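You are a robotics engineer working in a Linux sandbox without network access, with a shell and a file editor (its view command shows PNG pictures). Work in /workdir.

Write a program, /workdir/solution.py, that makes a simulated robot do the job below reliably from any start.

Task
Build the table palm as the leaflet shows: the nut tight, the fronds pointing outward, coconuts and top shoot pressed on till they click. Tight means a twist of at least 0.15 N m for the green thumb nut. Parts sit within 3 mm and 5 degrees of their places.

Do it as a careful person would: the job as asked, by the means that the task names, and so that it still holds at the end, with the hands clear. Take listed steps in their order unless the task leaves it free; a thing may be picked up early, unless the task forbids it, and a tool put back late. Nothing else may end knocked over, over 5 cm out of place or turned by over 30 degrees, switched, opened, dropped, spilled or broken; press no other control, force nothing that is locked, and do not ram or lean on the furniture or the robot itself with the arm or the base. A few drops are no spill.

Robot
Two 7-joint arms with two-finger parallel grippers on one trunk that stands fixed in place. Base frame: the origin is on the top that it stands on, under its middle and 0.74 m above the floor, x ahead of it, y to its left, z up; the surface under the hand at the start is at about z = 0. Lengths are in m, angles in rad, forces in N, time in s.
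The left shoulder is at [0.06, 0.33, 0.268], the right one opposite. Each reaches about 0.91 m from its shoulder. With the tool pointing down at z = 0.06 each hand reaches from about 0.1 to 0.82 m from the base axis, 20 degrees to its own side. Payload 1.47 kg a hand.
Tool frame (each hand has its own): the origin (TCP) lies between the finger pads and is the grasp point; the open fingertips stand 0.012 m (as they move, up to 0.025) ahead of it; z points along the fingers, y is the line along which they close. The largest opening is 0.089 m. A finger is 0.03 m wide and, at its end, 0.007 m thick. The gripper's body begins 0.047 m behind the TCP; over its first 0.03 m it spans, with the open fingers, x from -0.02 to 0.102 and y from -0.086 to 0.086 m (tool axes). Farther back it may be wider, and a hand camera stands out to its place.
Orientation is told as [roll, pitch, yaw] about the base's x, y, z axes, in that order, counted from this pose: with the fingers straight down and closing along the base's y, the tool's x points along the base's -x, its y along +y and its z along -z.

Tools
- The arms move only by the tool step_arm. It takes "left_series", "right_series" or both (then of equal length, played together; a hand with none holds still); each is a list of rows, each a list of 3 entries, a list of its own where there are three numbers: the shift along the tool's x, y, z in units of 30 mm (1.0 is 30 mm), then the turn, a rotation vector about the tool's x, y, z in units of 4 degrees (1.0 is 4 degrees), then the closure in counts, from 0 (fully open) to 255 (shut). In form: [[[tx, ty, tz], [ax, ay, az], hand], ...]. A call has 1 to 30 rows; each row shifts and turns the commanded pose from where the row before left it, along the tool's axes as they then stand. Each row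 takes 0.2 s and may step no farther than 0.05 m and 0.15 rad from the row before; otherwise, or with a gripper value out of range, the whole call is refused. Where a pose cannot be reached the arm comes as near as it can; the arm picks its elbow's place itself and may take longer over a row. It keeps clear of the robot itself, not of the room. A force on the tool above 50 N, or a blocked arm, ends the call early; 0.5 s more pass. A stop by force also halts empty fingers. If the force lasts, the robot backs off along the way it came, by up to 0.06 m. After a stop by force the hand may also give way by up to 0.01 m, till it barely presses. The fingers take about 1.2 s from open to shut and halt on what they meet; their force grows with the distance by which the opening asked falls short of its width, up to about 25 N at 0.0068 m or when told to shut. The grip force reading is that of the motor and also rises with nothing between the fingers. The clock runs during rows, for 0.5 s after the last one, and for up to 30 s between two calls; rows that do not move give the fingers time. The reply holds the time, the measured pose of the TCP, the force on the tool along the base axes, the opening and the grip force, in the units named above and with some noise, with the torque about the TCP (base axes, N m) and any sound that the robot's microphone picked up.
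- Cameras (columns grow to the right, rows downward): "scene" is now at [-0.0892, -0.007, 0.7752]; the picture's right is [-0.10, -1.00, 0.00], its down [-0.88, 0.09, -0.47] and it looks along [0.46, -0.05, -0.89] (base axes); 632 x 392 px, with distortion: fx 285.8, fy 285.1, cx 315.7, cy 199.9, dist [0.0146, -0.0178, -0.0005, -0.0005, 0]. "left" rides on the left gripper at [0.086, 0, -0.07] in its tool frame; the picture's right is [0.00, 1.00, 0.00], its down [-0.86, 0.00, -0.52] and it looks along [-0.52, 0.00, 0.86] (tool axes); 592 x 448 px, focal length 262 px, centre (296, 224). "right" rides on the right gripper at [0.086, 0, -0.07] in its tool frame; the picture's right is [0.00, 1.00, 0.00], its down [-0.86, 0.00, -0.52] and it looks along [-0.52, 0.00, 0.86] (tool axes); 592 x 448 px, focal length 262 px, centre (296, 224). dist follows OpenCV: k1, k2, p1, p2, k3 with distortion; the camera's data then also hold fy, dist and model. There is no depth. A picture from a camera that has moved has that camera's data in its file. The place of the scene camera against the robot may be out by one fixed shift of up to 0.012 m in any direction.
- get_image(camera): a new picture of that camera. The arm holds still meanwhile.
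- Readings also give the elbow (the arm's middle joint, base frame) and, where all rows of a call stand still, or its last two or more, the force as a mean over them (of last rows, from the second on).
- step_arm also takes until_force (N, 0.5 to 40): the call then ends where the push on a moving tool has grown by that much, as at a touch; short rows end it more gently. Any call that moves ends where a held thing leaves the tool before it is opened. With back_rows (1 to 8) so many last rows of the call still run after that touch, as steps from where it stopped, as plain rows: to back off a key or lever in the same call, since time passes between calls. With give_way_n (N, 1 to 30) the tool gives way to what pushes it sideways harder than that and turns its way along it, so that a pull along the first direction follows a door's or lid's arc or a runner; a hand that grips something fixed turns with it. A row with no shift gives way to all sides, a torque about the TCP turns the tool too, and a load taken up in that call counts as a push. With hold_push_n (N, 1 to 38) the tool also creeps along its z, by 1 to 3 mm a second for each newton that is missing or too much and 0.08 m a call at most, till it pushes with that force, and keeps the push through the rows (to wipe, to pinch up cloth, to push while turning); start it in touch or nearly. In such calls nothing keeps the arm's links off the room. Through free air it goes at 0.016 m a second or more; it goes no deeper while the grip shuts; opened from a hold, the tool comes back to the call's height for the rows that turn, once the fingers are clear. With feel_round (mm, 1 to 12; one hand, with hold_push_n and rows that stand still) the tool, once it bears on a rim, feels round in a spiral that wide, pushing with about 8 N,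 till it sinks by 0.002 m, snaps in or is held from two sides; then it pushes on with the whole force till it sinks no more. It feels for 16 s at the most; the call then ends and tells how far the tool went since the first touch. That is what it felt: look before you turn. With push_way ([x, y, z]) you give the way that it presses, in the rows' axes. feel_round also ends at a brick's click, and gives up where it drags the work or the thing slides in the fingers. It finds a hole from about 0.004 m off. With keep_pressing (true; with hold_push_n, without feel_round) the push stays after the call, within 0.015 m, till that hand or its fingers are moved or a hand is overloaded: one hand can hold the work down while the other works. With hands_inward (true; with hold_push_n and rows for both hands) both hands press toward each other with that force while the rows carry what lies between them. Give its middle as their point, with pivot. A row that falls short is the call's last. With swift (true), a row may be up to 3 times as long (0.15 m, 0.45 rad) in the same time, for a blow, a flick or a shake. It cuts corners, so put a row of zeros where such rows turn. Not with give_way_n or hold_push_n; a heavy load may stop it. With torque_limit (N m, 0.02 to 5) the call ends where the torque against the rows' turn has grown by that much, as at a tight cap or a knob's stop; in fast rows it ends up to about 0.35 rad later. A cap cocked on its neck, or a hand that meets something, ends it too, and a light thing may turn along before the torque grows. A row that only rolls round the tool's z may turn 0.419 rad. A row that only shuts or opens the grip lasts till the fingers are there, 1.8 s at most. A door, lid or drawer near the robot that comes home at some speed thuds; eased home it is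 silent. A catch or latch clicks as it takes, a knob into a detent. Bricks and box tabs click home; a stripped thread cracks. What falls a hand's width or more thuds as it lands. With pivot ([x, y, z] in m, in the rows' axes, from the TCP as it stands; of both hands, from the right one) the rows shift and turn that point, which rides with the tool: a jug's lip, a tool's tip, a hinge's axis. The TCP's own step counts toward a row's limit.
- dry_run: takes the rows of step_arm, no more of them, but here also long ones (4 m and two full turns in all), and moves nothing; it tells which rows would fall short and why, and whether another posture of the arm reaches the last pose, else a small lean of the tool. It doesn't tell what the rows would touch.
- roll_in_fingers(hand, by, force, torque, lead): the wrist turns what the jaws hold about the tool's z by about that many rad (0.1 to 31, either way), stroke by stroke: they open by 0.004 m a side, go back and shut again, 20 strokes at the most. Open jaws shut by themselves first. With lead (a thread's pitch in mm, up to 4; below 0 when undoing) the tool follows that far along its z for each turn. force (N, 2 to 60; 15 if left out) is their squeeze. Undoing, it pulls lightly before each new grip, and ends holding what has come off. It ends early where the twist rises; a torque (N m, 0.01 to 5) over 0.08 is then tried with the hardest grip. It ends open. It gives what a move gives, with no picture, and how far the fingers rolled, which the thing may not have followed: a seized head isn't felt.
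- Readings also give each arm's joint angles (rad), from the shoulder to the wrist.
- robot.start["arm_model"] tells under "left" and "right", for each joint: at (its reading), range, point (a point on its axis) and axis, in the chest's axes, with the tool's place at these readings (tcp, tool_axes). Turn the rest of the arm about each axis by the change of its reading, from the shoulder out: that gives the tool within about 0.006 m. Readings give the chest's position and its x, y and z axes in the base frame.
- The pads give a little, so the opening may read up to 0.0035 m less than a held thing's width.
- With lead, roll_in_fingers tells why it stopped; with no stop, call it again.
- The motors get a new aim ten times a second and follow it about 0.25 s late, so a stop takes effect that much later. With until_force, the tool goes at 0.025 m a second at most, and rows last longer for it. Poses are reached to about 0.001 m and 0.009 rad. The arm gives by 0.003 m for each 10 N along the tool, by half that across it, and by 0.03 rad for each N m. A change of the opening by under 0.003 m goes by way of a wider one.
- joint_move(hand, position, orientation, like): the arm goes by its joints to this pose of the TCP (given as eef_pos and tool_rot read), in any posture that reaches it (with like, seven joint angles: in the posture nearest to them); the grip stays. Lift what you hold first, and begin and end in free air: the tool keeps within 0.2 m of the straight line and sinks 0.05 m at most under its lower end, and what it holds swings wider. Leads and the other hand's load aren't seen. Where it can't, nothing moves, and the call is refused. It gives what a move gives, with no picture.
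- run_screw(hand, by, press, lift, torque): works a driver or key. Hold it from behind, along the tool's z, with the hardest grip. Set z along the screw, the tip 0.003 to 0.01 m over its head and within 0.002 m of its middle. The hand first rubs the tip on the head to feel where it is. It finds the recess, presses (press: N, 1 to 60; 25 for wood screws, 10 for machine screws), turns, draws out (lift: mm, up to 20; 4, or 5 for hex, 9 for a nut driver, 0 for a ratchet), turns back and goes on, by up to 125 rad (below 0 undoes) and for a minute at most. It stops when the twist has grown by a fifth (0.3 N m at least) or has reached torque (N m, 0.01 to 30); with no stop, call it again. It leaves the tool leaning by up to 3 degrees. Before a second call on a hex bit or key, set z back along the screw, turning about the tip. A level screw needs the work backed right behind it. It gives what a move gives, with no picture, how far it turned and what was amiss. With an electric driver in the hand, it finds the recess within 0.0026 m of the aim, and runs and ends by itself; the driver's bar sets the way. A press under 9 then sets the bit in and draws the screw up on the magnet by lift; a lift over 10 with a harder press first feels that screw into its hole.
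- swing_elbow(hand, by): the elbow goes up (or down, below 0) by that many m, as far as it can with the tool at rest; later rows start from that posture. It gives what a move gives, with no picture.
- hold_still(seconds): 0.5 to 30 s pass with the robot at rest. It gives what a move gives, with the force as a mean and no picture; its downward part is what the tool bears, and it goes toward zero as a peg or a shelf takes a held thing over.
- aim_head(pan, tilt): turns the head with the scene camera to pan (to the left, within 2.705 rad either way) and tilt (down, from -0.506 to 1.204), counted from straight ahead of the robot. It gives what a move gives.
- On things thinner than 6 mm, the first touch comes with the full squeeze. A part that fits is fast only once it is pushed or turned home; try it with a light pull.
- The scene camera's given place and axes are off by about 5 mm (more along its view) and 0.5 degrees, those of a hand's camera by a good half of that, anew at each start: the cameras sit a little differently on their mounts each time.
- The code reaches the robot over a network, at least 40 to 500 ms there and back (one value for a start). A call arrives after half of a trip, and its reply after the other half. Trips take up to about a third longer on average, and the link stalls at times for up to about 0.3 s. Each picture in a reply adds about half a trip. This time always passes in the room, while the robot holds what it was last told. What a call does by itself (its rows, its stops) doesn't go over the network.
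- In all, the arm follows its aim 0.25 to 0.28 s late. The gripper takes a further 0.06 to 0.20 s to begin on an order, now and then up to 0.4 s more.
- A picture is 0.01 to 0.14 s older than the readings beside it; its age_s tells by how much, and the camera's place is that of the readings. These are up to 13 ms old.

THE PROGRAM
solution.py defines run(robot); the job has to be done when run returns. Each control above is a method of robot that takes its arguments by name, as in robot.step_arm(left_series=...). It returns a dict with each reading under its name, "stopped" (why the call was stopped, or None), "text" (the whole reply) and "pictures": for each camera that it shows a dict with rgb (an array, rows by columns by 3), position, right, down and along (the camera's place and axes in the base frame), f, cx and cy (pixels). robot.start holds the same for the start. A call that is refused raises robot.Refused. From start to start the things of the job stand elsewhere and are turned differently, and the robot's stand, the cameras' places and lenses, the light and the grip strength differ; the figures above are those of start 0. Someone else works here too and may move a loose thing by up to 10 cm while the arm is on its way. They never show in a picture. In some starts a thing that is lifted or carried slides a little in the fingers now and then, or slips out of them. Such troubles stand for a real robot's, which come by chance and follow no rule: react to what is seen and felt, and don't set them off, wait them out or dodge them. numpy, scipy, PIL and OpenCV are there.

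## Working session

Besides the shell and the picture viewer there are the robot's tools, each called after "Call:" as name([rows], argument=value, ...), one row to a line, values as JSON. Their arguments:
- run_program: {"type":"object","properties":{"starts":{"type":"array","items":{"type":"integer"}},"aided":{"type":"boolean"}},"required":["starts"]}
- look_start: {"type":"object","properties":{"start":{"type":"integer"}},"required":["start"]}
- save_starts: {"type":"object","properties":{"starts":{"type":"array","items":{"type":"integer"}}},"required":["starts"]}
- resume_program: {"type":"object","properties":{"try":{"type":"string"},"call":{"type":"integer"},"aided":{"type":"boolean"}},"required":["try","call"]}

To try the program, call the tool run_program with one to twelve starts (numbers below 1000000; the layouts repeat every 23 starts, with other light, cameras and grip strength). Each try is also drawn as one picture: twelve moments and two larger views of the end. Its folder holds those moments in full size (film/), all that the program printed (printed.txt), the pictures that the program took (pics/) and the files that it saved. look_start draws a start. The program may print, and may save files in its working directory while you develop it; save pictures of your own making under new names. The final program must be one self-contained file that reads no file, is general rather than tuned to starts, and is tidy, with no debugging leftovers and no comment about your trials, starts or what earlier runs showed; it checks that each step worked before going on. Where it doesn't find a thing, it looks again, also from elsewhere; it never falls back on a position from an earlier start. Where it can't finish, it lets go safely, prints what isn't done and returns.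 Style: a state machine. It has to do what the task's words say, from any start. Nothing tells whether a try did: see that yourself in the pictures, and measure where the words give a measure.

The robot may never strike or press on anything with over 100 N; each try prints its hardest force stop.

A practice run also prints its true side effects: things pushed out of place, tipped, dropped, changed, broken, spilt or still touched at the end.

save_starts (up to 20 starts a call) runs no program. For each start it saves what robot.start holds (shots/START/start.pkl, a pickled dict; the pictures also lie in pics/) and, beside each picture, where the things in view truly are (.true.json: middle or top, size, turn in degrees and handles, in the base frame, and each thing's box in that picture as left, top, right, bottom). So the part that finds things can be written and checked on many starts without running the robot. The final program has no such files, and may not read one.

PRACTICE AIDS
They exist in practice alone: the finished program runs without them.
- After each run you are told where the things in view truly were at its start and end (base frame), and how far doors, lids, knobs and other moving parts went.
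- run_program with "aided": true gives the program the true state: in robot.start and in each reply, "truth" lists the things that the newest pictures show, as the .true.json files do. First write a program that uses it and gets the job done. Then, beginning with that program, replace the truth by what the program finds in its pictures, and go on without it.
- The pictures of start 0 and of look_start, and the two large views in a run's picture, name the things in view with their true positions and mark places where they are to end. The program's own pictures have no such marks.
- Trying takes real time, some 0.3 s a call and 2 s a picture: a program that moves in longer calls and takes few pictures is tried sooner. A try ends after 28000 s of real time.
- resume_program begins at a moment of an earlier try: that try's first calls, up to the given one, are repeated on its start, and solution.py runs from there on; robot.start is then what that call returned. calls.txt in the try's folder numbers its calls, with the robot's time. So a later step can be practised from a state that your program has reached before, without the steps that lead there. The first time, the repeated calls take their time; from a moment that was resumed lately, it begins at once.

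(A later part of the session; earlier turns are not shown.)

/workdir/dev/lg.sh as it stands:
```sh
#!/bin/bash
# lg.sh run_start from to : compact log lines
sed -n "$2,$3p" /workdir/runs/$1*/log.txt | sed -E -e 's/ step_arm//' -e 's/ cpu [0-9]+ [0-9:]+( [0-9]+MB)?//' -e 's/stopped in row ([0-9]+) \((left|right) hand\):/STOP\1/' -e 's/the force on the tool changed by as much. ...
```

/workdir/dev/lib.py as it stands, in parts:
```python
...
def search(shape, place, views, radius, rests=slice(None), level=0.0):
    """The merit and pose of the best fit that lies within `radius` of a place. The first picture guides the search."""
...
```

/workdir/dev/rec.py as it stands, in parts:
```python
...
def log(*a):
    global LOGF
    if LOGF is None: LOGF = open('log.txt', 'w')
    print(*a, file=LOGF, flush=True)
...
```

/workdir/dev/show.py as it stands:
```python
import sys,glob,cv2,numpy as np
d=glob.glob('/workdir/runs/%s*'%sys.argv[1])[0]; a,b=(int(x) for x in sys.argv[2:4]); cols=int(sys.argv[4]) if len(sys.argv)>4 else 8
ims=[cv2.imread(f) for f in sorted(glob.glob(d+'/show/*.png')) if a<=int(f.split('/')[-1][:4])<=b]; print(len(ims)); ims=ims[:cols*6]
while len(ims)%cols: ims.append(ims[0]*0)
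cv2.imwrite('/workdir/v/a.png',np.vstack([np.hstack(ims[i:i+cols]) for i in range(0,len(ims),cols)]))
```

Call:
run_program(starts=[140,141,143,144,145,148,149,150,151])

```text
start 140: the program ran to its end; ended at 1811 s after 1038 calls; force stops 0; side effects: none; picture: runs/025_start140/film.png
truly, at the start (base frame, m): large trunk ring middle [0.345, -0.147, 0.008], turned 111.0 degrees; large trunk ring middle [0.149, 0.196, 0.008], turned -60.0 degrees; medium trunk ring middle [0.172, -0.069, 0.008], turned -143.0 degrees; medium trunk ring middle [0.221, 0.241, 0.008], turned 72.0 degrees; small trunk ring middle [0.278, 0.199, 0.008], turned 98.0 degrees; small trunk ring middle [0.584, 0.328, 0.008], turned -155.0 degrees; coconut collar middle [0.322, 0.06, 0.015], turned -147.0 degrees; palm crown middle [0.03, 0.144, 0.013], turned -168.0 degrees; palm frond middle [0.429, 0.489, 0.016], turned -147.0 degrees; palm frond middle [0.505, 0.607, 0.016], turned 38.0 degrees; palm frond middle [0.645, 0.445, 0.029], turned 42.0 degrees; palm frond middle [0.678, 0.408, 0.029], turned 42.0 degrees; palm frond middle [0.803, 0.419, 0.016], turned 46.0 degrees; palm frond middle [0.896, 0.324, 0.016], turned -54.0 degrees; small coconut middle [0.554, 0.17, 0.014], turned 27.0 degrees; small coconut middle [0.623, 0.298, 0.014], turned -48.0 degrees
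truly, at the end (base frame, m): large trunk ring middle [0.488, 0.248, 0.032], turned -177.0 degrees; large trunk ring middle [0.488, 0.248, 0.048], turned 45.0 degrees; medium trunk ring middle [0.488, 0.247, 0.08], turned -149.0 degrees; medium trunk ring middle [0.488, 0.247, 0.064], turned 32.0 degrees; coconut collar middle [0.488, 0.248, 0.135], turned -136.0 degrees; palm crown middle [0.488, 0.248, 0.163], turned -121.0 degrees; palm frond middle [0.45, 0.318, 0.173], turned 119.0 degrees; palm frond middle [0.408, 0.25, 0.173], turned 179.0 degrees; palm frond middle [0.567, 0.246, 0.173], turned -1.0 degrees; palm frond middle [0.526, 0.179, 0.173], turned -61.0 degrees; palm frond middle [0.529, 0.316, 0.173], turned 59.0 degrees; palm frond middle [0.446, 0.18, 0.173], turned -121.0 degrees; green thumb nut middle [0.488, 0.248, 0.186], turned -72.0 degrees; top shoot middle [0.488, 0.248, 0.211], turned -135.0 degrees; box leaflet middle [0.062, -0.57, 0.133], turned -135.0 degrees
The palm is built.

start 141: the program ran to its end; ended at 1166 s after 728 calls; force stops 0; side effects: none; picture: runs/025_start141/film.png
truly, at the start (base frame, m): large trunk ring middle [0.376, 0.172, 0.008], turned -172.0 degrees; large trunk ring middle [0.379, 0.31, 0.008], turned -18.0 degrees; medium trunk ring middle [0.43, 0.406, 0.008], turned -126.0 degrees; medium trunk ring middle [0.427, 0.479, 0.008], turned -95.0 degrees; small trunk ring middle [0.287, 0.19, 0.008], turned 180.0 degrees; small trunk ring middle [0.115, 0.189, 0.008], turned -11.0 degrees; coconut collar middle [0.134, 0.471, 0.015], turned -95.0 degrees; palm crown middle [0.251, 0.084, 0.013], turned 82.0 degrees; palm frond middle [0.086, 0.609, 0.016], turned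 133.0 degrees; palm frond middle [0.152, 0.814, 0.016], turned -61.0 degrees; palm frond middle [0.358, 0.619, 0.009], turned -170.0 degrees; palm frond middle [0.416, 0.581, 0.016], turned -179.0 degrees; palm frond middle [0.366, 0.837, 0.016], turned 57.0 degrees; palm frond middle [0.511, 0.766, 0.016], turned 53.0 degrees; small coconut middle [0.202, 0.539, 0.014], turned 88.0 degrees; small coconut middle [0.298, 0.294, 0.014], turned 108.0 degrees
truly, at the end (base frame, m): large trunk ring middle [0.32, 0.47, 0.032], turned 45.0 degrees; palm crown middle [0.321, 0.47, 0.163], turned 163.0 degrees; palm frond middle [0.245, 0.493, 0.173], turned 163.0 degrees; palm frond middle [0.358, 0.619, 0.009], turned -170.0 degrees; palm frond middle [0.339, 0.393, 0.173], turned -77.0 degrees; palm frond middle [0.303, 0.548, 0.173], turned 103.0 degrees; palm frond middle [0.397, 0.447, 0.173], turned -17.0 degrees; green thumb nut middle [0.32, 0.47, 0.186], turned 90.0 degrees; top shoot middle [0.522, 0.13, 0.022], turned -67.0 degrees; white treat box right lid wing middle [0.219, -0.668, 0.002], turned to 0.0 degrees (shut 90.0, open 0.0); white treat box lid flap middle [0.325, -0.776, 0.002], turned to 0.0 degrees (shut 90.0, open 0.0); frond holder middle [0.335, 0.69, 0.009], turned 2.0 degrees; white treat box lid middle [0.325, -0.665, 0.002], turned to 0.0 degrees (shut 90.0, open 0.0)
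truly, parts that move: white treat box left lid wing turns from 90 (shut) to 0 (open) degrees: 0 at the start, 0 to 0 on the way, 0 at the end; white treat box left back ear turns from 90 (shut) to 0 (open) degrees: 0 at the start, 0 to 0 on the way, 0 at the end; white treat box lid flap turns from 90 (shut) to 0 (open) degrees: 0 at the start, 0 to 0 on the way, 0 at the end; white treat box right lid wing turns from 90 (shut) to 0 (open) degrees: 0 at the start, 0 to 0 on the way, 0 at the end; white treat box lid turns from 90 (shut) to 0 (open) degrees: 0 at the start, 0 to 0 on the way, 0 at the end
Not done: 1 frond not built in, 1 top shoot not built in. Troubles: ['plan: no way to take the frond', 'plan: no way to take the frond', 'plan: no way to take the frond']

start 143: the program ran to its end; ended at 1444 s after 945 calls; force stops 0; side effects: none; picture: runs/025_start143/film.png
truly, at the start (base frame, m): large trunk ring middle [0.363, -0.075, 0.008], turned -82.0 degrees; large trunk ring middle [0.286, -0.067, 0.008], turned -155.0 degrees; medium trunk ring middle [0.45, 0.011, 0.008], turned -172.0 degrees; medium trunk ring middle [0.208, -0.054, 0.008], turned -52.0 degrees; small trunk ring middle [0.112, -0.159, 0.008], turned 109.0 degrees; small trunk ring middle [0.182, -0.17, 0.008], turned 16.0 degrees; coconut collar middle [0.407, -0.295, 0.015], turned -173.0 degrees; palm crown middle [0.23, -0.26, 0.013], turned -90.0 degrees; palm frond middle [0.126, 0.214, 0.016], turned -174.0 degrees; palm frond middle [0.42, 0.189, 0.016], turned 170.0 degrees; palm frond middle [0.31, 0.333, 0.029], turned 90.0 degrees; palm frond middle [0.169, 0.11, 0.016], turned 59.0 degrees; palm frond middle [0.397, 0.418, 0.016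], turned 66.0 degrees; palm frond middle [0.526, 0.416, 0.016], turned -140.0 degrees; small coconut middle [0.444, 0.105, 0.014], turned -162.0 degrees; small coconut middle [0.146, 0.003, 0.014], turned 63.0 degrees
truly, at the end (base frame, m): large trunk ring middle [0.321, 0.07, 0.048], turned -59.0 degrees; large trunk ring middle [0.32, 0.069, 0.032], turned -90.0 degrees; coconut collar middle [0.319, 0.07, 0.135], turned -121.0 degrees; palm crown middle [0.32, 0.07, 0.163], turned -107.0 degrees; palm frond middle [0.126, 0.214, 0.016], turned -174.0 degrees; palm frond middle [0.398, 0.088, 0.173], turned 13.0 degrees; palm frond middle [0.243, 0.052, 0.173], turned -167.0 degrees; palm frond middle [0.344, 0.146, 0.173], turned 73.0 degrees; palm frond middle [0.375, 0.012, 0.173], turned -47.0 degrees; palm frond middle [0.266, 0.128, 0.173], turned 133.0 degrees; green thumb nut middle [0.32, 0.07, 0.186], turned -158.0 degrees; top shoot middle [0.589, -0.196, 0.022], turned -85.0 degrees; white treat box right front ear middle [0.209, -0.706, 0.002], turned to -0.0 degrees (shut 90.0, open 0.0); white treat box right side middle [0.209, -0.828, 0.002], turned to 0.0 degrees (shut 90.0, open 0.0); white treat box front wall middle [0.325, -0.708, 0.002], turned to -0.0 degrees (shut 90.0, open 0.0); white treat box middle [0.325, -0.828, 0.002], turned -180.0 degrees
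truly, parts that move: white treat box right front ear turns from 90 (shut) to 0 (open) degrees: -0 at the start, -0 to -0 on the way, -0 at the end; white treat box right side turns from 90 (shut) to 0 (open) degrees: 0 at the start, 0 to 0 on the way, 0 at the end; white treat box front wall turns from 90 (shut) to 0 (open) degrees: -0 at the start, -0 to -0 on the way, -0 at the end
Not done: 1 frond not built in, 1 top shoot not built in. Troubles: ['take: no way there', 'take: no way there', 'take: no way there']

start 144: the program ran to its end; ended at 2303 s after 1149 calls; force stops 0; side effects: none; picture: runs/025_start144/film.png
truly, at the start (base frame, m): large trunk ring middle [0.507, -0.292, 0.008], turned 77.0 degrees; large trunk ring middle [0.319, -0.133, 0.008], turned 110.0 degrees; medium trunk ring middle [0.218, 0.061, 0.008], turned 92.0 degrees; medium trunk ring middle [0.076, -0.167, 0.008], turned 161.0 degrees; small trunk ring middle [0.431, 0.072, 0.008], turned -90.0 degrees; small trunk ring middle [0.239, -0.13, 0.008], turned 93.0 degrees; coconut collar middle [0.299, -0.293, 0.015], turned -133.0 degrees; palm crown middle [0.132, -0.045, 0.013], turned 14.0 degrees; palm frond middle [0.21, 0.333, 0.029], turned 90.0 degrees; palm frond middle [0.26, 0.333, 0.029], turned 90.0 degrees; palm frond middle [0.068, 0.122, 0.016], turned 130.0 degrees; palm frond middle [0.36, 0.333, 0.029], turned 90.0 degrees; palm frond middle [0.426, 0.226, 0.016], turned 3.0 degrees; palm frond middle [0.581, 0.371, 0.016], turned -168.0 degrees; small coconut middle [0.377, -0.241, 0.014], turned -80.0 degrees; small coconut middle [0.414, 0.162, 0.014], turned -60.0 degrees
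truly, at the end (base frame, m): large trunk ring middle [0.32, 0.069, 0.048], turned -121.0 degrees; large trunk ring middle [0.319, 0.07, 0.032], turned 165.0 degrees; medium trunk ring middle [0.319, 0.07, 0.064], turned 60.0 degrees; medium trunk ring middle [0.32, 0.07, 0.08], turned 76.0 degrees; small trunk ring middle [0.32, 0.069, 0.096], turned -18.0 degrees; coconut collar middle [0.32, 0.069, 0.135], turned -87.0 degrees; palm crown middle [0.32, 0.07, 0.163], turned 44.0 degrees; palm frond middle [0.396, 0.047, 0.173], turned -16.0 degrees; palm frond middle [0.339, -0.008, 0.173], turned -76.0 degrees; palm frond middle [0.244, 0.092, 0.173], turned 164.0 degrees; palm frond middle [0.377, 0.125, 0.173], turned 44.0 degrees; palm frond middle [0.301, 0.147, 0.173], turned 104.0 degrees; palm frond middle [0.262, 0.014, 0.173], turned -136.0 degrees; green thumb nut middle [0.32, 0.07, 0.186], turned 120.0 degrees; top shoot middle [0.32, 0.07, 0.211], turned -165.0 degrees; white treat box right front ear middle [0.209, -0.706, 0.002], turned to -0.0 degrees (shut 90.0, open 0.0)
truly, parts that move: white treat box right front ear turns from 90 (shut) to 0 (open) degrees: -0 at the start, -0 to -0 on the way, -0 at the end
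The palm is built.

start 145: the program ran to its end; ended at 1532 s after 757 calls; force stops 0; side effects: none; picture: runs/025_start145/film.png
truly, at the start (base frame, m): large trunk ring middle [0.197, -0.006, 0.008], turned 122.0 degrees; large trunk ring middle [0.388, -0.288, 0.008], turned -93.0 degrees; medium trunk ring middle [0.235, -0.183, 0.008], turned -84.0 degrees; medium trunk ring middle [0.151, -0.275, 0.008], turned -39.0 degrees; small trunk ring middle [0.12, -0.02, 0.008], turned 40.0 degrees; small trunk ring middle [0.447, -0.49, 0.008], turned 96.0 degrees; coconut collar middle [0.37, -0.396, 0.015], turned -79.0 degrees; palm crown middle [0.247, -0.4, 0.013], turned -24.0 degrees; palm frond middle [0.21, 0.183, 0.029], turned 90.0 degrees; palm frond middle [0.26, 0.183, 0.029], turned 90.0 degrees; palm frond middle [0.358, 0.296, 0.016], turned -91.0 degrees; palm frond middle [0.532, 0.241, 0.016], turned -10.0 degrees; palm frond middle [0.41, 0.183, 0.029], turned 90.0 degrees; palm frond middle [0.303, 0.046, 0.016], turned -142.0 degrees; small coconut middle [0.619, -0.387, 0.014], turned 49.0 degrees; small coconut middle [0.254, -0.239, 0.014], turned 36.0 degrees
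truly, at the end (base frame, m): large trunk ring middle [0.32, -0.079, 0.032], turned 180.0 degrees; large trunk ring middle [0.319, -0.08, 0.048], turned -15.0 degrees; medium trunk ring middle [0.32, -0.08, 0.064], turned -120.0 degrees; medium trunk ring middle [0.32, -0.08, 0.08], turned -120.0 degrees; coconut collar middle [0.319, -0.08, 0.135], turned -17.0 degrees; palm crown middle [0.32, -0.079, 0.163], turned -136.0 degrees; palm frond middle [0.264, -0.135, 0.173], turned -136.0 degrees; palm frond middle [0.34, -0.156, 0.173], turned -76.0 degrees; palm frond middle [0.397, -0.101, 0.173], turned -16.0 degrees; palm frond middle [0.301, -0.002, 0.173], turned 104.0 degrees; palm frond middle [0.377, -0.024, 0.173], turned 44.0 degrees; palm frond middle [0.244, -0.058, 0.173], turned 164.0 degrees; green thumb nut middle [0.32, -0.08, 0.186], turned -21.0 degrees; top shoot middle [0.32, -0.08, 0.211], turned -60.0 degrees; cracker pack middle [0.245, -0.705, 0.015], turned -4.0 degrees; white treat box right front ear middle [0.209, -0.856, 0.002], turned to -0.0 degrees (shut 90.0, open 0.0)
truly, parts that move: white treat box right front ear turns from 90 (shut) to 0 (open) degrees: -0 at the start, -0 to -0 on the way, -0 at the end
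The palm is built.

start 148: the program ran to its end; ended at 1491 s after 853 calls; force stops 0; side effects: none; picture: runs/025_start148/film.png
truly, at the start (base frame, m): large trunk ring middle [0.375, 0.33, 0.008], turned -172.0 degrees; large trunk ring middle [0.284, 0.036, 0.008], turned -102.0 degrees; medium trunk ring middle [0.09, 0.114, 0.008], turned -130.0 degrees; medium trunk ring middle [0.362, 0.125, 0.008], turned 93.0 degrees; small trunk ring middle [0.46, 0.113, 0.008], turned 177.0 degrees; small trunk ring middle [0.273, 0.183, 0.008], turned -22.0 degrees; coconut collar middle [0.203, -0.059, 0.015], turned -169.0 degrees; palm crown middle [0.185, 0.08, 0.013], turned -137.0 degrees; palm frond middle [0.64, 0.623, 0.016], turned 108.0 degrees; palm frond middle [0.403, 0.478, 0.016], turned 29.0 degrees; palm frond middle [0.589, 0.302, 0.016], turned -32.0 degrees; palm frond middle [0.735, 0.524, 0.016], turned -5.0 degrees; palm frond middle [0.576, 0.173, 0.016], turned 38.0 degrees; palm frond middle [0.837, 0.387, 0.016], turned -69.0 degrees; small coconut middle [0.35, 0.026, 0.009], turned -83.0 degrees; small coconut middle [0.282, 0.332, 0.014], turned 21.0 degrees
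truly, at the end (base frame, m): large trunk ring middle [0.488, 0.248, 0.032], turned 150.0 degrees; large trunk ring middle [0.488, 0.248, 0.048], turned 44.0 degrees; medium trunk ring middle [0.488, 0.247, 0.08], turned -16.0 degrees; medium trunk ring middle [0.488, 0.248, 0.064], turned 120.0 degrees; coconut collar middle [0.489, 0.247, 0.135], turned -143.0 degrees; palm crown middle [0.488, 0.248, 0.163], turned -90.0 degrees; palm frond middle [0.419, 0.209, 0.173], turned -150.0 degrees; palm frond middle [0.557, 0.208, 0.173], turned -30.0 degrees; palm frond middle [0.488, 0.327, 0.173], turned 90.0 degrees; palm frond middle [0.488, 0.168, 0.173], turned -90.0 degrees; palm frond middle [0.419, 0.288, 0.173], turned 150.0 degrees; palm frond middle [0.557, 0.287, 0.173], turned 30.0 degrees; green thumb nut middle [0.488, 0.248, 0.186], turned 0.0 degrees; top shoot middle [0.488, 0.248, 0.211], turned -77.0 degrees; box leaflet middle [0.061, -0.57, 0.133], turned -135.0 degrees
The palm is built.

start 149: the program ran to its end; ended at 1357 s after 776 calls; force stops 0; side effects: none; picture: runs/025_start149/film.png
truly, at the start (base frame, m): large trunk ring middle [0.363, 0.298, 0.008], turned -180.0 degrees; large trunk ring middle [0.091, 0.096, 0.008], turned 48.0 degrees; medium trunk ring middle [0.342, -0.029, 0.008], turned 94.0 degrees; medium trunk ring middle [0.526, -0.193, 0.008], turned -21.0 degrees; small trunk ring middle [0.034, -0.098, 0.008], turned 136.0 degrees; small trunk ring middle [0.096, -0.148, 0.008], turned 144.0 degrees; coconut collar middle [0.366, -0.225, 0.015], turned 42.0 degrees; palm crown middle [0.236, -0.174, 0.013], turned -88.0 degrees; palm frond middle [0.265, 0.459, 0.024],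 turned -92.0 degrees; palm frond middle [0.251, 0.024, 0.016], turned -142.0 degrees; palm frond middle [0.177, 0.223, 0.016], turned 120.0 degrees; palm frond middle [0.341, 0.501, 0.016], turned 79.0 degrees; palm frond middle [0.406, 0.52, 0.016], turned 91.0 degrees; small coconut middle [0.402, -0.103, 0.014], turned -52.0 degrees; small coconut middle [0.313, -0.129, 0.014], turned 25.0 degrees; small coconut middle [0.238, -0.088, 0.014], turned 11.0 degrees
truly, at the end (base frame, m): large trunk ring middle [0.32, 0.171, 0.032], turned 90.0 degrees; large trunk ring middle [0.32, 0.171, 0.048], turned 44.0 degrees; medium trunk ring middle [0.32, 0.17, 0.064], turned 60.0 degrees; medium trunk ring middle [0.32, 0.17, 0.08], turned -83.0 degrees; coconut collar middle [0.321, 0.17, 0.135], turned 73.0 degrees; palm crown middle [0.32, 0.17, 0.163], turned -47.0 degrees; palm frond middle [0.397, 0.187, 0.173], turned 13.0 degrees; palm frond middle [0.296, 0.094, 0.173], turned -107.0 degrees; palm frond middle [0.344, 0.246, 0.173], turned 73.0 degrees; palm frond middle [0.242, 0.152, 0.173], turned -167.0 degrees; palm frond middle [0.266, 0.228, 0.173], turned 133.0 degrees; palm frond middle [0.374, 0.112, 0.173], turned -47.0 degrees; green thumb nut middle [0.32, 0.17, 0.186], turned -32.0 degrees; top shoot middle [0.32, 0.17, 0.211], turned -150.0 degrees; white treat box right side middle [0.209, -0.728, 0.002], turned to 0.0 degrees (shut 90.0, open 0.0); white treat box right back ear middle [0.21, -0.849, 0.002], turned to 0.0 degrees (shut 90.0, open 0.0)
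truly, parts that move: white treat box right side turns from 90 (shut) to 0 (open) degrees: 0 at the start, 0 to 0 on the way, 0 at the end; white treat box right back ear turns from 90 (shut) to 0 (open) degrees: 0 at the start, 0 to 0 on the way, 0 at the end
The palm is built.

start 150: the program ran to its end; ended at 1203 s after 669 calls; force stops 0; side effects: wp frond holder tipped; wp frond holder was pushed out of place; picture: runs/025_start150/film.png
truly, at the start (base frame, m): large trunk ring middle [0.263, 0.118, 0.008], turned 104.0 degrees; large trunk ring middle [0.319, -0.417, 0.008], turned 80.0 degrees; medium trunk ring middle [0.209, 0.039, 0.008], turned -116.0 degrees; medium trunk ring middle [0.175, -0.082, 0.008], turned -175.0 degrees; small trunk ring middle [0.104, -0.081, 0.008], turned 151.0 degrees; small trunk ring middle [0.138, -0.156, 0.008], turned 73.0 degrees; coconut collar middle [0.578, -0.37, 0.015], turned -87.0 degrees; palm crown middle [0.172, -0.415, 0.013], turned 68.0 degrees; palm frond middle [0.209, 0.251, 0.029], turned 88.0 degrees; palm frond middle [0.259, 0.249, 0.029], turned 88.0 degrees; palm frond middle [0.083, 0.126, 0.016], turned 119.0 degrees; palm frond middle [0.367, 0.28, 0.016], turned -19.0 degrees; palm frond middle [0.416, 0.098, 0.016], turned -29.0 degrees; palm frond middle [0.459, 0.242, 0.029], turned 88.0 degrees; small coconut middle [0.267, -0.331, 0.014], turned -53.0 degrees; small coconut middle [0.195, -0.272, 0.014], turned 153.0 degrees
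truly, at the end (base frame, m): large trunk ring middle [0.31, -0.061, 0.032], turned 136.0 degrees; large trunk ring middle [0.311, -0.06, 0.048], turned -163.0 degrees; medium trunk ring middle [0.31, -0.061, 0.064], turned -88.0 degrees; medium trunk ring middle [0.311, -0.061, 0.08], turned 120.0 degrees; coconut collar middle [0.311, -0.06, 0.135], turned 1.0 degrees; palm crown middle [0.311, -0.061, 0.163], turned 179.0 degrees; palm frond middle [0.282, -0.223, 0.031], turned -176.0 degrees; palm frond middle [0.353, 0.007, 0.173], turned 60.0 degrees; palm frond middle [0.091, 0.183, 0.022], turned 145.0 degrees; palm frond middle [0.367, 0.28, 0.016], turned -19.0 degrees; palm frond middle [0.269, -0.128, 0.173], turned -120.0 degrees; palm frond middle [0.131, 0.098, 0.022], turned -57.0 degrees; green thumb nut middle [0.31, -0.061, 0.186], turned -89.0 degrees; top shoot middle [0.379, -0.142, 0.022], turned 95.0 degrees; frond holder middle [0.323, -0.135, 0.128], turned 94.0 degrees; palm foot middle [0.31, -0.061, 0.094], turned -59.0 degrees
Not done: 3 frond not built in, 1 top shoot not built in. Troubles: ['put_down: stopped on the way', 'seek_palm: list index out of range', 'seek_palm: list index out of range']

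start 151: the program ran to its end; ended at 1504 s after 949 calls; force stops 0; side effects: none; picture: runs/025_start151/film.png
truly, at the start (base frame, m): large trunk ring middle [0.628, 0.062, 0.008], turned -8.0 degrees; large trunk ring middle [0.126, -0.007, 0.008], turned 163.0 degrees; medium trunk ring middle [0.395, 0.49, 0.008], turned -133.0 degrees; medium trunk ring middle [0.123, 0.251, 0.008], turned 106.0 degrees; small trunk ring middle [0.39, -0.036, 0.008], turned 98.0 degrees; small trunk ring middle [0.323, 0.273, 0.008], turned -74.0 degrees; coconut collar middle [0.248, 0.185, 0.015], turned -133.0 degrees; palm crown middle [0.294, -0.005, 0.013], turned 91.0 degrees; palm frond middle [0.138, 0.732, 0.016], turned 164.0 degrees; palm frond middle [0.415, 0.583, 0.024], turned 162.0 degrees; palm frond middle [0.057, 0.6, 0.016], turned 142.0 degrees; palm frond middle [0.16, 0.421, 0.016], turned -51.0 degrees; palm frond middle [0.194, 0.528, 0.016], turned -164.0 degrees; palm frond middle [0.475, 0.729, 0.016], turned 52.0 degrees; small coconut middle [0.129, 0.148, 0.014], turned 23.0 degrees; small coconut middle [0.331, 0.111, 0.014], turned 54.0 degrees
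truly, at the end (base frame, m): large trunk ring middle [0.321, 0.37, 0.048], turned 105.0 degrees; large trunk ring middle [0.32, 0.37, 0.032], turned -141.0 degrees; medium trunk ring middle [0.32, 0.37, 0.064], turned -150.0 degrees; medium trunk ring middle [0.321, 0.37, 0.08], turned 119.0 degrees; coconut collar middle [0.321, 0.37, 0.135], turned -76.0 degrees; palm crown middle [0.32, 0.37, 0.163], turned 164.0 degrees; palm frond middle [0.301, 0.447, 0.173], turned 104.0 degrees; palm frond middle [0.415, 0.583, 0.024], turned 162.0 degrees; palm frond middle [0.34, 0.293, 0.173], turned -76.0 degrees; palm frond middle [0.264, 0.314, 0.173], turned -136.0 degrees; palm frond middle [0.377, 0.425, 0.173], turned 44.0 degrees; green thumb nut middle [0.32, 0.37, 0.186], turned -87.0 degrees; top shoot middle [0.432, 0.308, 0.022], turned -77.0 degrees; white treat box right lid wing middle [0.219, -0.768, 0.002], turned to 0.0 degrees (shut 90.0, open 0.0); white treat box lid middle [0.325, -0.765, 0.002], turned to 0.0 degrees (shut 90.0, open 0.0); white treat box right back ear middle [0.21, -0.649, 0.002], turned to 0.0 degrees (shut 90.0, open 0.0)
truly, parts that move: white treat box left lid wing turns from 90 (shut) to 0 (open) degrees: 0 at the start, 0 to 0 on the way, 0 at the end; white treat box right lid wing turns from 90 (shut) to 0 (open) degrees: 0 at the start, 0 to 0 on the way, 0 at the end; white treat box lid turns from 90 (shut) to 0 (open) degrees: 0 at the start, 0 to 0 on the way, 0 at the end; white treat box right back ear turns from 90 (shut) to 0 (open) degrees: 0 at the start, 0 to 0 on the way, 0 at the end
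Not done: 1 frond not built in, 1 top shoot not built in. Troubles: ['take: the grip failed', 'take: the grip failed', 'take: the grip failed']
```

```bash
cd /workdir/dev; awk '{if($4>m)m=$4} END{print m}' /tmp/mem.txt; for r in 140 141 143 144 145 148 149 150 151; do echo $r $(grep TROUBLE ../runs/025_start$r/log.txt | cut -c12-70 | sort | uniq -c | tr '\n' ' '); done; grep -n "^step\|TROUBLE\|^locate" ../runs/025_start150/log.txt | tail -32 | cut -c1-130
```

```text
1797
140 1 Setback('stopped on the way') 2 Setback('the part did not come up') 2 Setback('the part did not go in')
141 13 Setback('no way to take the frond')
143 13 Setback('no way there')
144 1 Setback('the part did not come up') 3 Setback('the part did not go in')
145 1 Setback('the grip failed')
148 1 Setback('the part did not come up')
149
150 2 IndexError('list index out of range') 1 Setback('stopped on the way') 1 Setback('the palm is not where it stood') 1 Setback('the part did not come up') 1 Setback('the part did not go in')
151 15 Setback('the grip failed') 1 Setback('the part did not come up')
428:step mount:l 1.0 a-10/0 open 34 at [346. -30. 121.] tool [  1. -10.  -0.] out None
451:locate 0.61 survey 0.68
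454:step take:l 2.3 a-10/-7 > mount:l 0.4 a-10/-7 open 34 at [ 195. -272.    0.] tool [ 14. -10.   0.] out [-0.    0.    0.04]
468:step mount:l 0.8 a-10/-7 open 34 at [308. -53. 121.] tool [-119.  -10.    0.] out None
493:locate 0.70 survey 0.74
496:step take:r 2.4 a-34/9 > mount:r 0.3 a-34/9 open 42 at [ 172. -414.   -0.] tool [-37. -34.  -0.] out [-0.   -0.    0.04]
508:!! TROUBLE Setback('the part did not come up')
526:locate 0.77 survey 0.74
529:step take:r 2.4 a-34/9 > mount:r 0.3 a-34/9 open 42 at [ 171. -416.   -0.] tool [-32. -34.   0.] out [0.   0.   0.04]
542:step mount:r 0.3 a-34/9 open 42 at [320. -30. 150.] tool [ 45. -34.   0.] out None
571:locate 0.79 survey 0.77
574:step take:l 0.0 a0/0 > mount:l 0.0 a0/0 open 39 at [ 242. -138.    0.] tool [-76.  -0.  -0.] out [-0.   -0.    0.04]
587:step mount:l 0.0 a0/0 open 39 at [320. -30. 176.] tool [-60.  -0.  -0.] out None
685:locate 0.71 survey 0.68
688:step take:r 2.3 a-32/10 > mount:r 1.9 a-32/10 open 20 at [371. 122.  -0.] tool [151. -20.  -0.] out [0.   0.   0.04]
701:step mount:r 1.9 a-32/10 open 20 at [293. -45. 152.] tool [ 29. -32.   0.] out None
738:locate 0.64 survey 0.55
741:step take:l 2.7 a-32/10 > mount:l 2.1 a-32/10 open 20 at [457. 194.   7.] tool [-92. -29.   1.] out [ 0.0009 -0.      0.04  ]
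754:step mount:l 1.3 a-32/10 open 20 at [294. -15. 152.] tool [-31. -32.   0.] out None
778:locate 0.63 survey 0.47
781:step take:l 2.8 a-32/10 > mount:l 2.1 a-32/10 open 20 at [258. 201.   6.] tool [-92. -30.   0.] out [ 0.0001 -0.      0.04  ]
794:step mount:l 1.5 a-32/10 open 20 at [347. -16. 152.] tool [-151.  -32.   -0.] out None
818:locate 0.58 survey 0.52
821:step take:l 4.2 a-32/10 > mount:l 3.1 a-32/10 open 20 at [208. 203.   6.] tool [-92. -30.  -1.] out [-0.0007  0.      0.04  ]
834:step mount:l 1.7 a-32/10 open 20 at [321.   0. 152.] tool [-91. -32.   0.] out None
842:!! TROUBLE Setback('the part did not go in')
846:step mount:l 4.0 a-32/10 open 20 at [319. -62. 152.] tool [ 89. -32.  -0.] out None
851:!! TROUBLE Setback('the palm is not where it stood')
855:step put down:l 1.1 a-32/10 open 20 at [ 361. -275.    1.] tool [ 40. -20.  -0.] out None
858:!! TROUBLE Setback('stopped on the way')
867:!! TROUBLE IndexError('list index out of range')
890:!! TROUBLE IndexError('list index out of range')
```

```bash
cd /workdir/dev; ./lg.sh 025_start150 738 760 170; echo ...; ./lg.sh 025_start150 781 866 170
```

```text
locate 0.64 survey 0.55
== plan frond call 587
== take frond call 587
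step take:l 2.7 a-32/10 > mount:l 2.1 a-32/10 open 20 at [457. 194. 7.] tool [-92. -29. 1.] out [ 0.0009 -0. 0.04 ]
 #588 1073.4 l n1 [0.4601 0.251 0.1059] F[0.4 0.0 0.6] M[0.0 0.01 -0.01] g0.0206/0 
 #590 1075.4 l n5 [0.4576 0.1939 0.1006] F[-0.3 0.0 0.2] M[0.03 -0.01 -0.01] g0.0206/0 
hover 0.70
 refit [ 0.4 -0.1 0.2 -0.3 -0.2 0.3]
 #592 1078.5 {uf: 5} l n10 [0.4582 0.1938 0.0645] F[0.0 0.2 0.3] M[-0.04 -0.02 0.01] g0.0206/0 
 #593 1079.8 {uf: 5} l n3 [0.4573 0.1939 0.0617] F[-0.2 -0.1 -0.1] M[-0.03 -0.01 0.0] g0.0206/0 
 #594 1081.4 l n1 [0.4573 0.1939 0.0616] F[-0.8 0.0 0.1] M[0.01 0.04 -0.01] g0.0059/27 
 #595 1082.3 l n1 [0.4573 0.1939 0.0616] F[-0.1 0.0 0.2] M[-0.02 0.02 -0.01] g0.0059/27 
gap 5.9 of 5.8 [-0.4 0.1 0.6 0.3 -4.5 -2.4]
in hand 0.55/0.48/0.00 [ 1. -0.1 -0.1 0.6 0.4 -0.3]
 #597 1084.4 l n5 [0.4575 0.1945 0.1015] F[0.1 0.3 -0.1] M[-0.01 0.0 -0.03] g0.0059/27 
== proceed frond call 597
step mount:l 1.3 a-32/10 open 20 at [294. -15. 152.] tool [-31. -32. 0.] out None
== bring frond call 597
 #599 1089.0 l n18 [0.2978 -0.0171 0.2506] F[0.7 -0.5 -0.7] M[0.03 0.0 0.0] g0.0059/27 
in hand 0.63/0.66/0.55 [-0.6 0.1 -0.1 -0.3 1.9 -0.1]
target 0.52/0.49 [ 0.7 0.1 0. -0. -0. 0.3]
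 #601 1091.7 {uf: 5} l n7 [0.2971 -0.0159 0.2275] F[-0.1 1.1 -0.8] M[-0.01 -0.01 -0.02] g0.0059/27 
 #602 1093.0 {uf: 5} l n3 [0.2963 -0.0159 0.2226] F[1.0 -0.2 0.0] M[-0.01 -0.01 0.0] g0.0059/27 
...
step take:l 2.8 a-32/10 > mount:l 2.1 a-32/10 open 20 at [258. 201. 6.] tool [-92. -30. 0.] out [ 0.0001 -0. 0.04 ]
 #615 1116.3 l n1 [0.2597 0.2564 0.1052] F[0.6 0.4 -0.2] M[-0.01 0.01 0.03] g0.0201/0 
 #617 1118.2 l n5 [0.2573 0.1989 0.1004] F[0.4 0.5 -0.1] M[0.01 -0.02 0.02] g0.0201/0 
hover 0.72
 refit [-0.1 0. 0.1 -0.3 0.3 0. ]
 #619 1121.5 {uf: 5} l n10 [0.2576 0.1998 0.0646] F[-0.5 0.8 0.3] M[0.0 -0.01 -0.01] g0.0201/0 
 #620 1122.8 {uf: 5} l n3 [0.2576 0.2008 0.0605] F[-0.7 -0.4 0.7] M[0.01 0.01 0.01] g0.0201/0 
 #621 1124.3 l n1 [0.2576 0.2008 0.0605] F[0.9 0.8 0.1] M[0.04 -0.02 0.0] g0.0059/28 
 #622 1125.2 l n1 [0.2576 0.2008 0.0605] F[0.7 -0.5 -0.7] M[-0.02 0.01 0.0] g0.0059/27 
gap 5.9 of 5.8 [ 0. 0.3 -0.2 -1.3 3.5 1.1]
in hand 0.44/0.46/0.00 [ 1. -0.1 -1.4 0.3 1.6 0.3]
 #624 1127.3 l n5 [0.258 0.2009 0.1007] F[0.0 -0.2 -1.2] M[-0.01 0.0 0.0] g0.0059/27 
== proceed frond call 624
step mount:l 1.5 a-32/10 open 20 at [347. -16. 152.] tool [-151. -32. -0.] out None
== bring frond call 624
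 #626 1131.7 l n17 [0.3428 -0.018 0.2483] F[0.8 -0.5 -1.3] M[0.0 0.01 -0.02] g0.0059/27 
in hand 0.82/0.72/0.44 [-1.2 0.1 0.6 0. 0.6 -0.5]
target 0.50/0.50 [ 0.1 -0. 0. 0. -0. 1.2]
 #628 1134.3 {uf: 5} l n7 [0.343 -0.0185 0.2256] F[-1.3 -0.1 0.3] M[0.01 -0.04 -0.03] g0.0059/27 
 #629 1135.7 {uf: 5} l n3 [0.3432 -0.0173 0.2219] F[0.6 0.2 -0.6] M[0.02 -0.01 0.04] g0.0059/27 
== enter frond call 629
over seat [-0.2 0.2 16.6 -3. 3.2 3.9]
 #630 1138.9 {uf: 4} l n12 [0.3438 -0.0165 0.206] F[0.9 0.3 0.3] M[0.02 -0.02 -0.03] g0.0059/28 STOP12 the force on the tool changed by as muc 
 sunk [ 0.4 1. 0.7 -3. 3.2 3.9]
entered at peck 0 [0. 0.]
== seat frond call 630
 #631 1140.4 {uf: 4} l n6 [0.3439 -0.0166 0.206] F[0.5 0.9 0.4] M[0.01 -0.03 -0.03] g0.0059/28 STOP4 force
 sunk [ 0.5 0.9 0.7 -3. 3.2 3.9]
 #632 1141.8 l n1 [0.3439 -0.0166 0.2059] F[1.0 -0.3 -0.3] M[-0.01 0.01 0.0] g0.0128/0 
 #633 1143.1 l n3 [0.3444 -0.0165 0.2181] F[-0.6 0.9 -0.2] M[0.02 0.03 0.0] g0.0128/0 
 #634 1144.8 l n5 [0.3442 -0.0173 0.2462] F[0.1 0.8 -0.5] M[0.0 -0.01 -0.02] g0.0128/0 
== check frond call 634
sighting frond 0.50 [-0.5 0.4 0. -0.2 0.7 0.2]
== choose frond call 635
== locate frond call 635
 #637 1152.4 l n18 [0.2018 0.2577 0.1035] F[0.1 -0.9 -0.7] M[0.0 0.0 0.02] g0.0128/0 
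 #640 1156.7 l n15 [0.2039 0.2444 0.1057] F[0.9 -1.1 -0.1] M[-0.02 0.04 0.02] g0.0128/0 
locate 0.58 survey 0.52
== plan frond call 641
== take frond call 641
step take:l 4.2 a-32/10 > mount:l 3.1 a-32/10 open 20 at [208. 203. 6.] tool [-92. -30. -1.] out [-0.0007 0. 0.04 ]
 #642 1159.0 l n1 [0.204 0.2444 0.1057] F[0.2 0.3 -0.3] M[-0.01 0.01 0.03] g0.0199/0 
 #644 1164.2 l n21 [0.2066 0.2014 0.1006] F[-0.3 -0.8 0.1] M[0.01 -0.02 0.01] g0.0199/0 
hover 0.70
 refit [ 0.1 -0.2 0.3 -0.4 0.2 0.4]
 #646 1167.3 {uf: 5} l n10 [0.2076 0.2011 0.0662] F[0.0 0.1 0.9] M[0.0 0.0 -0.01] g0.0199/0 
 #647 1168.8 {uf: 5} l n4 [0.2066 0.2023 0.0604] F[0.9 -1.2 -0.4] M[-0.01 0.01 -0.04] g0.0199/0 
 #648 1170.4 l n1 [0.2066 0.2023 0.0604] F[0.3 -0.1 1.0] M[0.03 0.04 0.01] g0.0060/27 
 #649 1171.3 l n1 [0.2066 0.2023 0.0604] F[0.2 0.1 -0.5] M[0.05 -0.02 0.01] g0.0060/27 
gap 6.0 of 5.8 [-0.3 0.4 -0.3 4.8 -1.6 -4.5]
in hand 0.47/0.48/0.00 [ 0.5 -0.1 -1. 0.3 -0.3 0.3]
 #651 1173.4 l n5 [0.2057 0.2027 0.1001] F[-0.4 -0.4 -0.7] M[-0.02 0.13 -0.01] g0.0060/27 
== proceed frond call 651
step mount:l 1.7 a-32/10 open 20 at [321. 0. 152.] tool [-91. -32. 0.] out None
== bring frond call 651
 #653 1177.8 l n17 [0.3201 -0.0003 0.2492] F[-4.1 7.4 3.3] M[0.42 0.23 0.1] g0.0085/28 
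in hand 0.22/0.16/0.47 [ 0.8 0.5 0. -0.2 -1.8 -0.4]
target 0.40/0.38 [ 1.4 -0.7 0. 0. 0. -0.4]
 #655 1179.8 {uf: 5} l n7 [0.3204 0.0 0.2484] F[-3.7 6.7 1.2] M[0.35 0.23 0.12] g0.0080/28 STOP3 force
== back_out frond call 655
 #656 1180.9 l n2 [0.3206 -0.0001 0.2489] F[-3.4 6.5 -0.7] M[0.37 0.24 0.15] g0.0080/28 
!! TROUBLE Setback('the part did not go in')
== recover frond call 656
 #657 1182.1 l n2 [0.3207 0.0001 0.2492] F[-3.5 6.8 0.9] M[0.4 0.24 0.12] g0.0080/28 
== proceed frond call 657
step mount:l 4.0 a-32/10 open 20 at [319. -62. 152.] tool [ 89. -32. -0.] out None
== bring frond call 657
 #659 1188.7 l n28 [0.3216 -0.0605 0.2586] F[1.8 2.3 10.5] M[0.04 -0.1 -0.06] g0.0061/27 ['heard: thud thud thud']
in hand 0.34/0.37/0.47 [ 0.2 -0.2 0.6 -0.2 -0.5 -0.2]
target 0.06/0.04 [ 0.5 -0.2 -0. 0. -0. 0.6]
!! TROUBLE Setback('the palm is not where it stood')
== recover frond call 660
 #661 1190.3 l n2 [0.3212 -0.061 0.2585] F[1.5 1.1 9.5] M[-0.01 -0.09 -0.04] g0.0061/28 
== proceed frond call 661
step put down:l 1.1 a-32/10 open 20 at [ 361. -275. 1.] tool [ 40. -20. -0.] out None
== put_down frond call 661
 #663 1194.1 l n16 [0.3516 -0.2602 0.0881] F[-0.6 -0.2 -0.2] M[0.0 -0.05 0.01] g0.0000/23 STOP15 the held thing left the tool; the comma 
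!! TROUBLE Setback('stopped on the way')
== recover frond call 663
 #664 1195.3 l n2 [0.3514 -0.2594 0.0881] F[-0.6 -0.1 -0.9] M[-0.02 -0.02 -0.01] g0.0000/23 
 #665 1196.4 l n1 [0.3514 -0.2594 0.0881] F[-0.4 -0.4 -0.1] M[0.01 0.02 0.01] g0.0129/0 
 #666 1197.8 l n3 [0.3513 -0.2593 0.1007] F[-0.3 -0.5 0.6] M[-0.04 0.01 0.0] g0.0129/0 
 #667 1199.5 l n5 [0.3505 -0.2581 0.1278] F[0.5 0.5 -0.5] M[-0.02 0.0 -0.01] g0.0129/0 
== choose frond call 667
== seek_palm frond call 667
 #669 1202.8 l n12 [0.2696 -0.0332 0.3993] F[-0.7 0.7 0.6] M[-0.01 -0.02 0.0] g0.0129/0 
```

```bash
cd /workdir/dev; python3 - <<'EOF'
import glob,re,numpy as np
R=[];S=[]
for f in sorted(glob.glob('/workdir/runs/02[0-5]*/log.txt')):
    L=open(f).read().split('\n'); name=None
    for i,l in enumerate(L):
        if l.startswith('== take '): name=l.split('  ')[0][8:]
        if l.startswith('step take'): st=l
        if l.startswith('in hand') and L[i-1].startswith('gap') and name=='frond' and 'step_arm' in L[i+1]:
            z=float(re.search(r'at \[([^\]]*)\]',st)[1].split()[2]); F=eval(re.search(r'F(\[[^\]]*\])',L[i+1])[1]); M=eval(re.search(r'M(\[[^\]]*\])',L[i+1])[1])
            R.append((z,F[2],np.hypot(*M[:2]),f.split('/')[-2],st[5:22],re.search(r'tool \[([^\]]*)\]',st)[1]))
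        if re.search(r'step_arm  [lr] n2 ',l) and 'stopped' not in l: S.append(eval(re.search(r'F(\[[^\]]*\])',l)[1])+eval(re.search(r'M(\[[^\]]*\])',l)[1]))
rack=[r for r in R if 4<=r[0]<=9]; oth=[r for r in R if not 4<=r[0]<=9]
print(len(rack),len(oth)); print('other: Fz',np.mean([r[1] for r in oth]).round(2),np.std([r[1] for r in oth]).round(2),'M max',sorted(round(r[2],3) for r in oth)[-5:])
for r in sorted(rack,key=lambda r:-r[2])[:6]: print(r)
print([r[5].split()[2] for r in rack]); print(len(S),np.median(np.abs(S),0))
EOF
grep -h "hold_still" ../runs/*/log.txt | head -8 | cut -c1-250; python3 show.py 025_start150 640 662 6
```

```text
20 106
other: Fz -0.12 0.54 M max [np.float64(0.054), np.float64(0.058), np.float64(0.058), np.float64(0.06), np.float64(0.064)]
(6.0, -0.7, np.float64(0.13152946437965907), '025_start150', 'take:l 4.2 a-32/1', '-92. -30.  -1.')
(6.0, -1.3, np.float64(0.07615773105863909), '020_start50', 'take:l 1.5 a-32/1', '-131.  -26.   -1.')
(6.0, 0.0, np.float64(0.044721359549995794), '022_start137', 'take:l 1.7 a-32/1', '-88. -30.   1.')
(5.0, -0.3, np.float64(0.04), '020_start46', 'take:r 2.9 b0/0 >', '85. -2.  0.')
(6.0, 0.2, np.float64(0.03), '022_start123', 'take:l 1.0 a-32/1', '-93. -30.   0.')
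(7.0, 1.1, np.float64(0.022360679774997897), '025_start140', 'take:l 4.0 b0/0 >', '44. -2.  2.')
['0.', '-0.', '-1.', '0.', '0.', '0.', '1.', '0.', '2.', '1.', '1.', '1.', '-1.', '-0.', '0.', '-1.', '1.', '1.', '0.', '-1.']
95 [0.3  0.4  0.4  0.01 0.01 0.01]
  #43 68.3 hold_still {'seconds': 1} l n0 [0.4491, 0.1112, 0.2593] F[-0.6, -0.3, -0.3] M[-0.04, 0.0, 0.0] g0.0888/0 r n0 [0.4156, -0.1377, 0.2759] F[-0.1, -0.3, 0.9] M[0.0, -0.02, 0.01] g0.0885/0  
  #44 70.0 hold_still {'seconds': 1} l n0 [0.4491, 0.1112, 0.2593] F[-0.9, 0.0, 0.6] M[0.02, 0.02, -0.04] g0.0888/0 r n0 [0.4156, -0.1377, 0.2759] F[0.3, 0.6, -0.2] M[-0.01, 0.02, 0.01] g0.0885/0  
  #45 71.7 hold_still {'seconds': 1} l n0 [0.4491, 0.1112, 0.2593] F[-0.1, -0.3, -0.1] M[-0.02, -0.03, -0.01] g0.0888/0 r n0 [0.4156, -0.1377, 0.2759] F[0.1, 0.0, 0.1] M[0.0, 0.01, 0.01] g0.0885/0  
8
```

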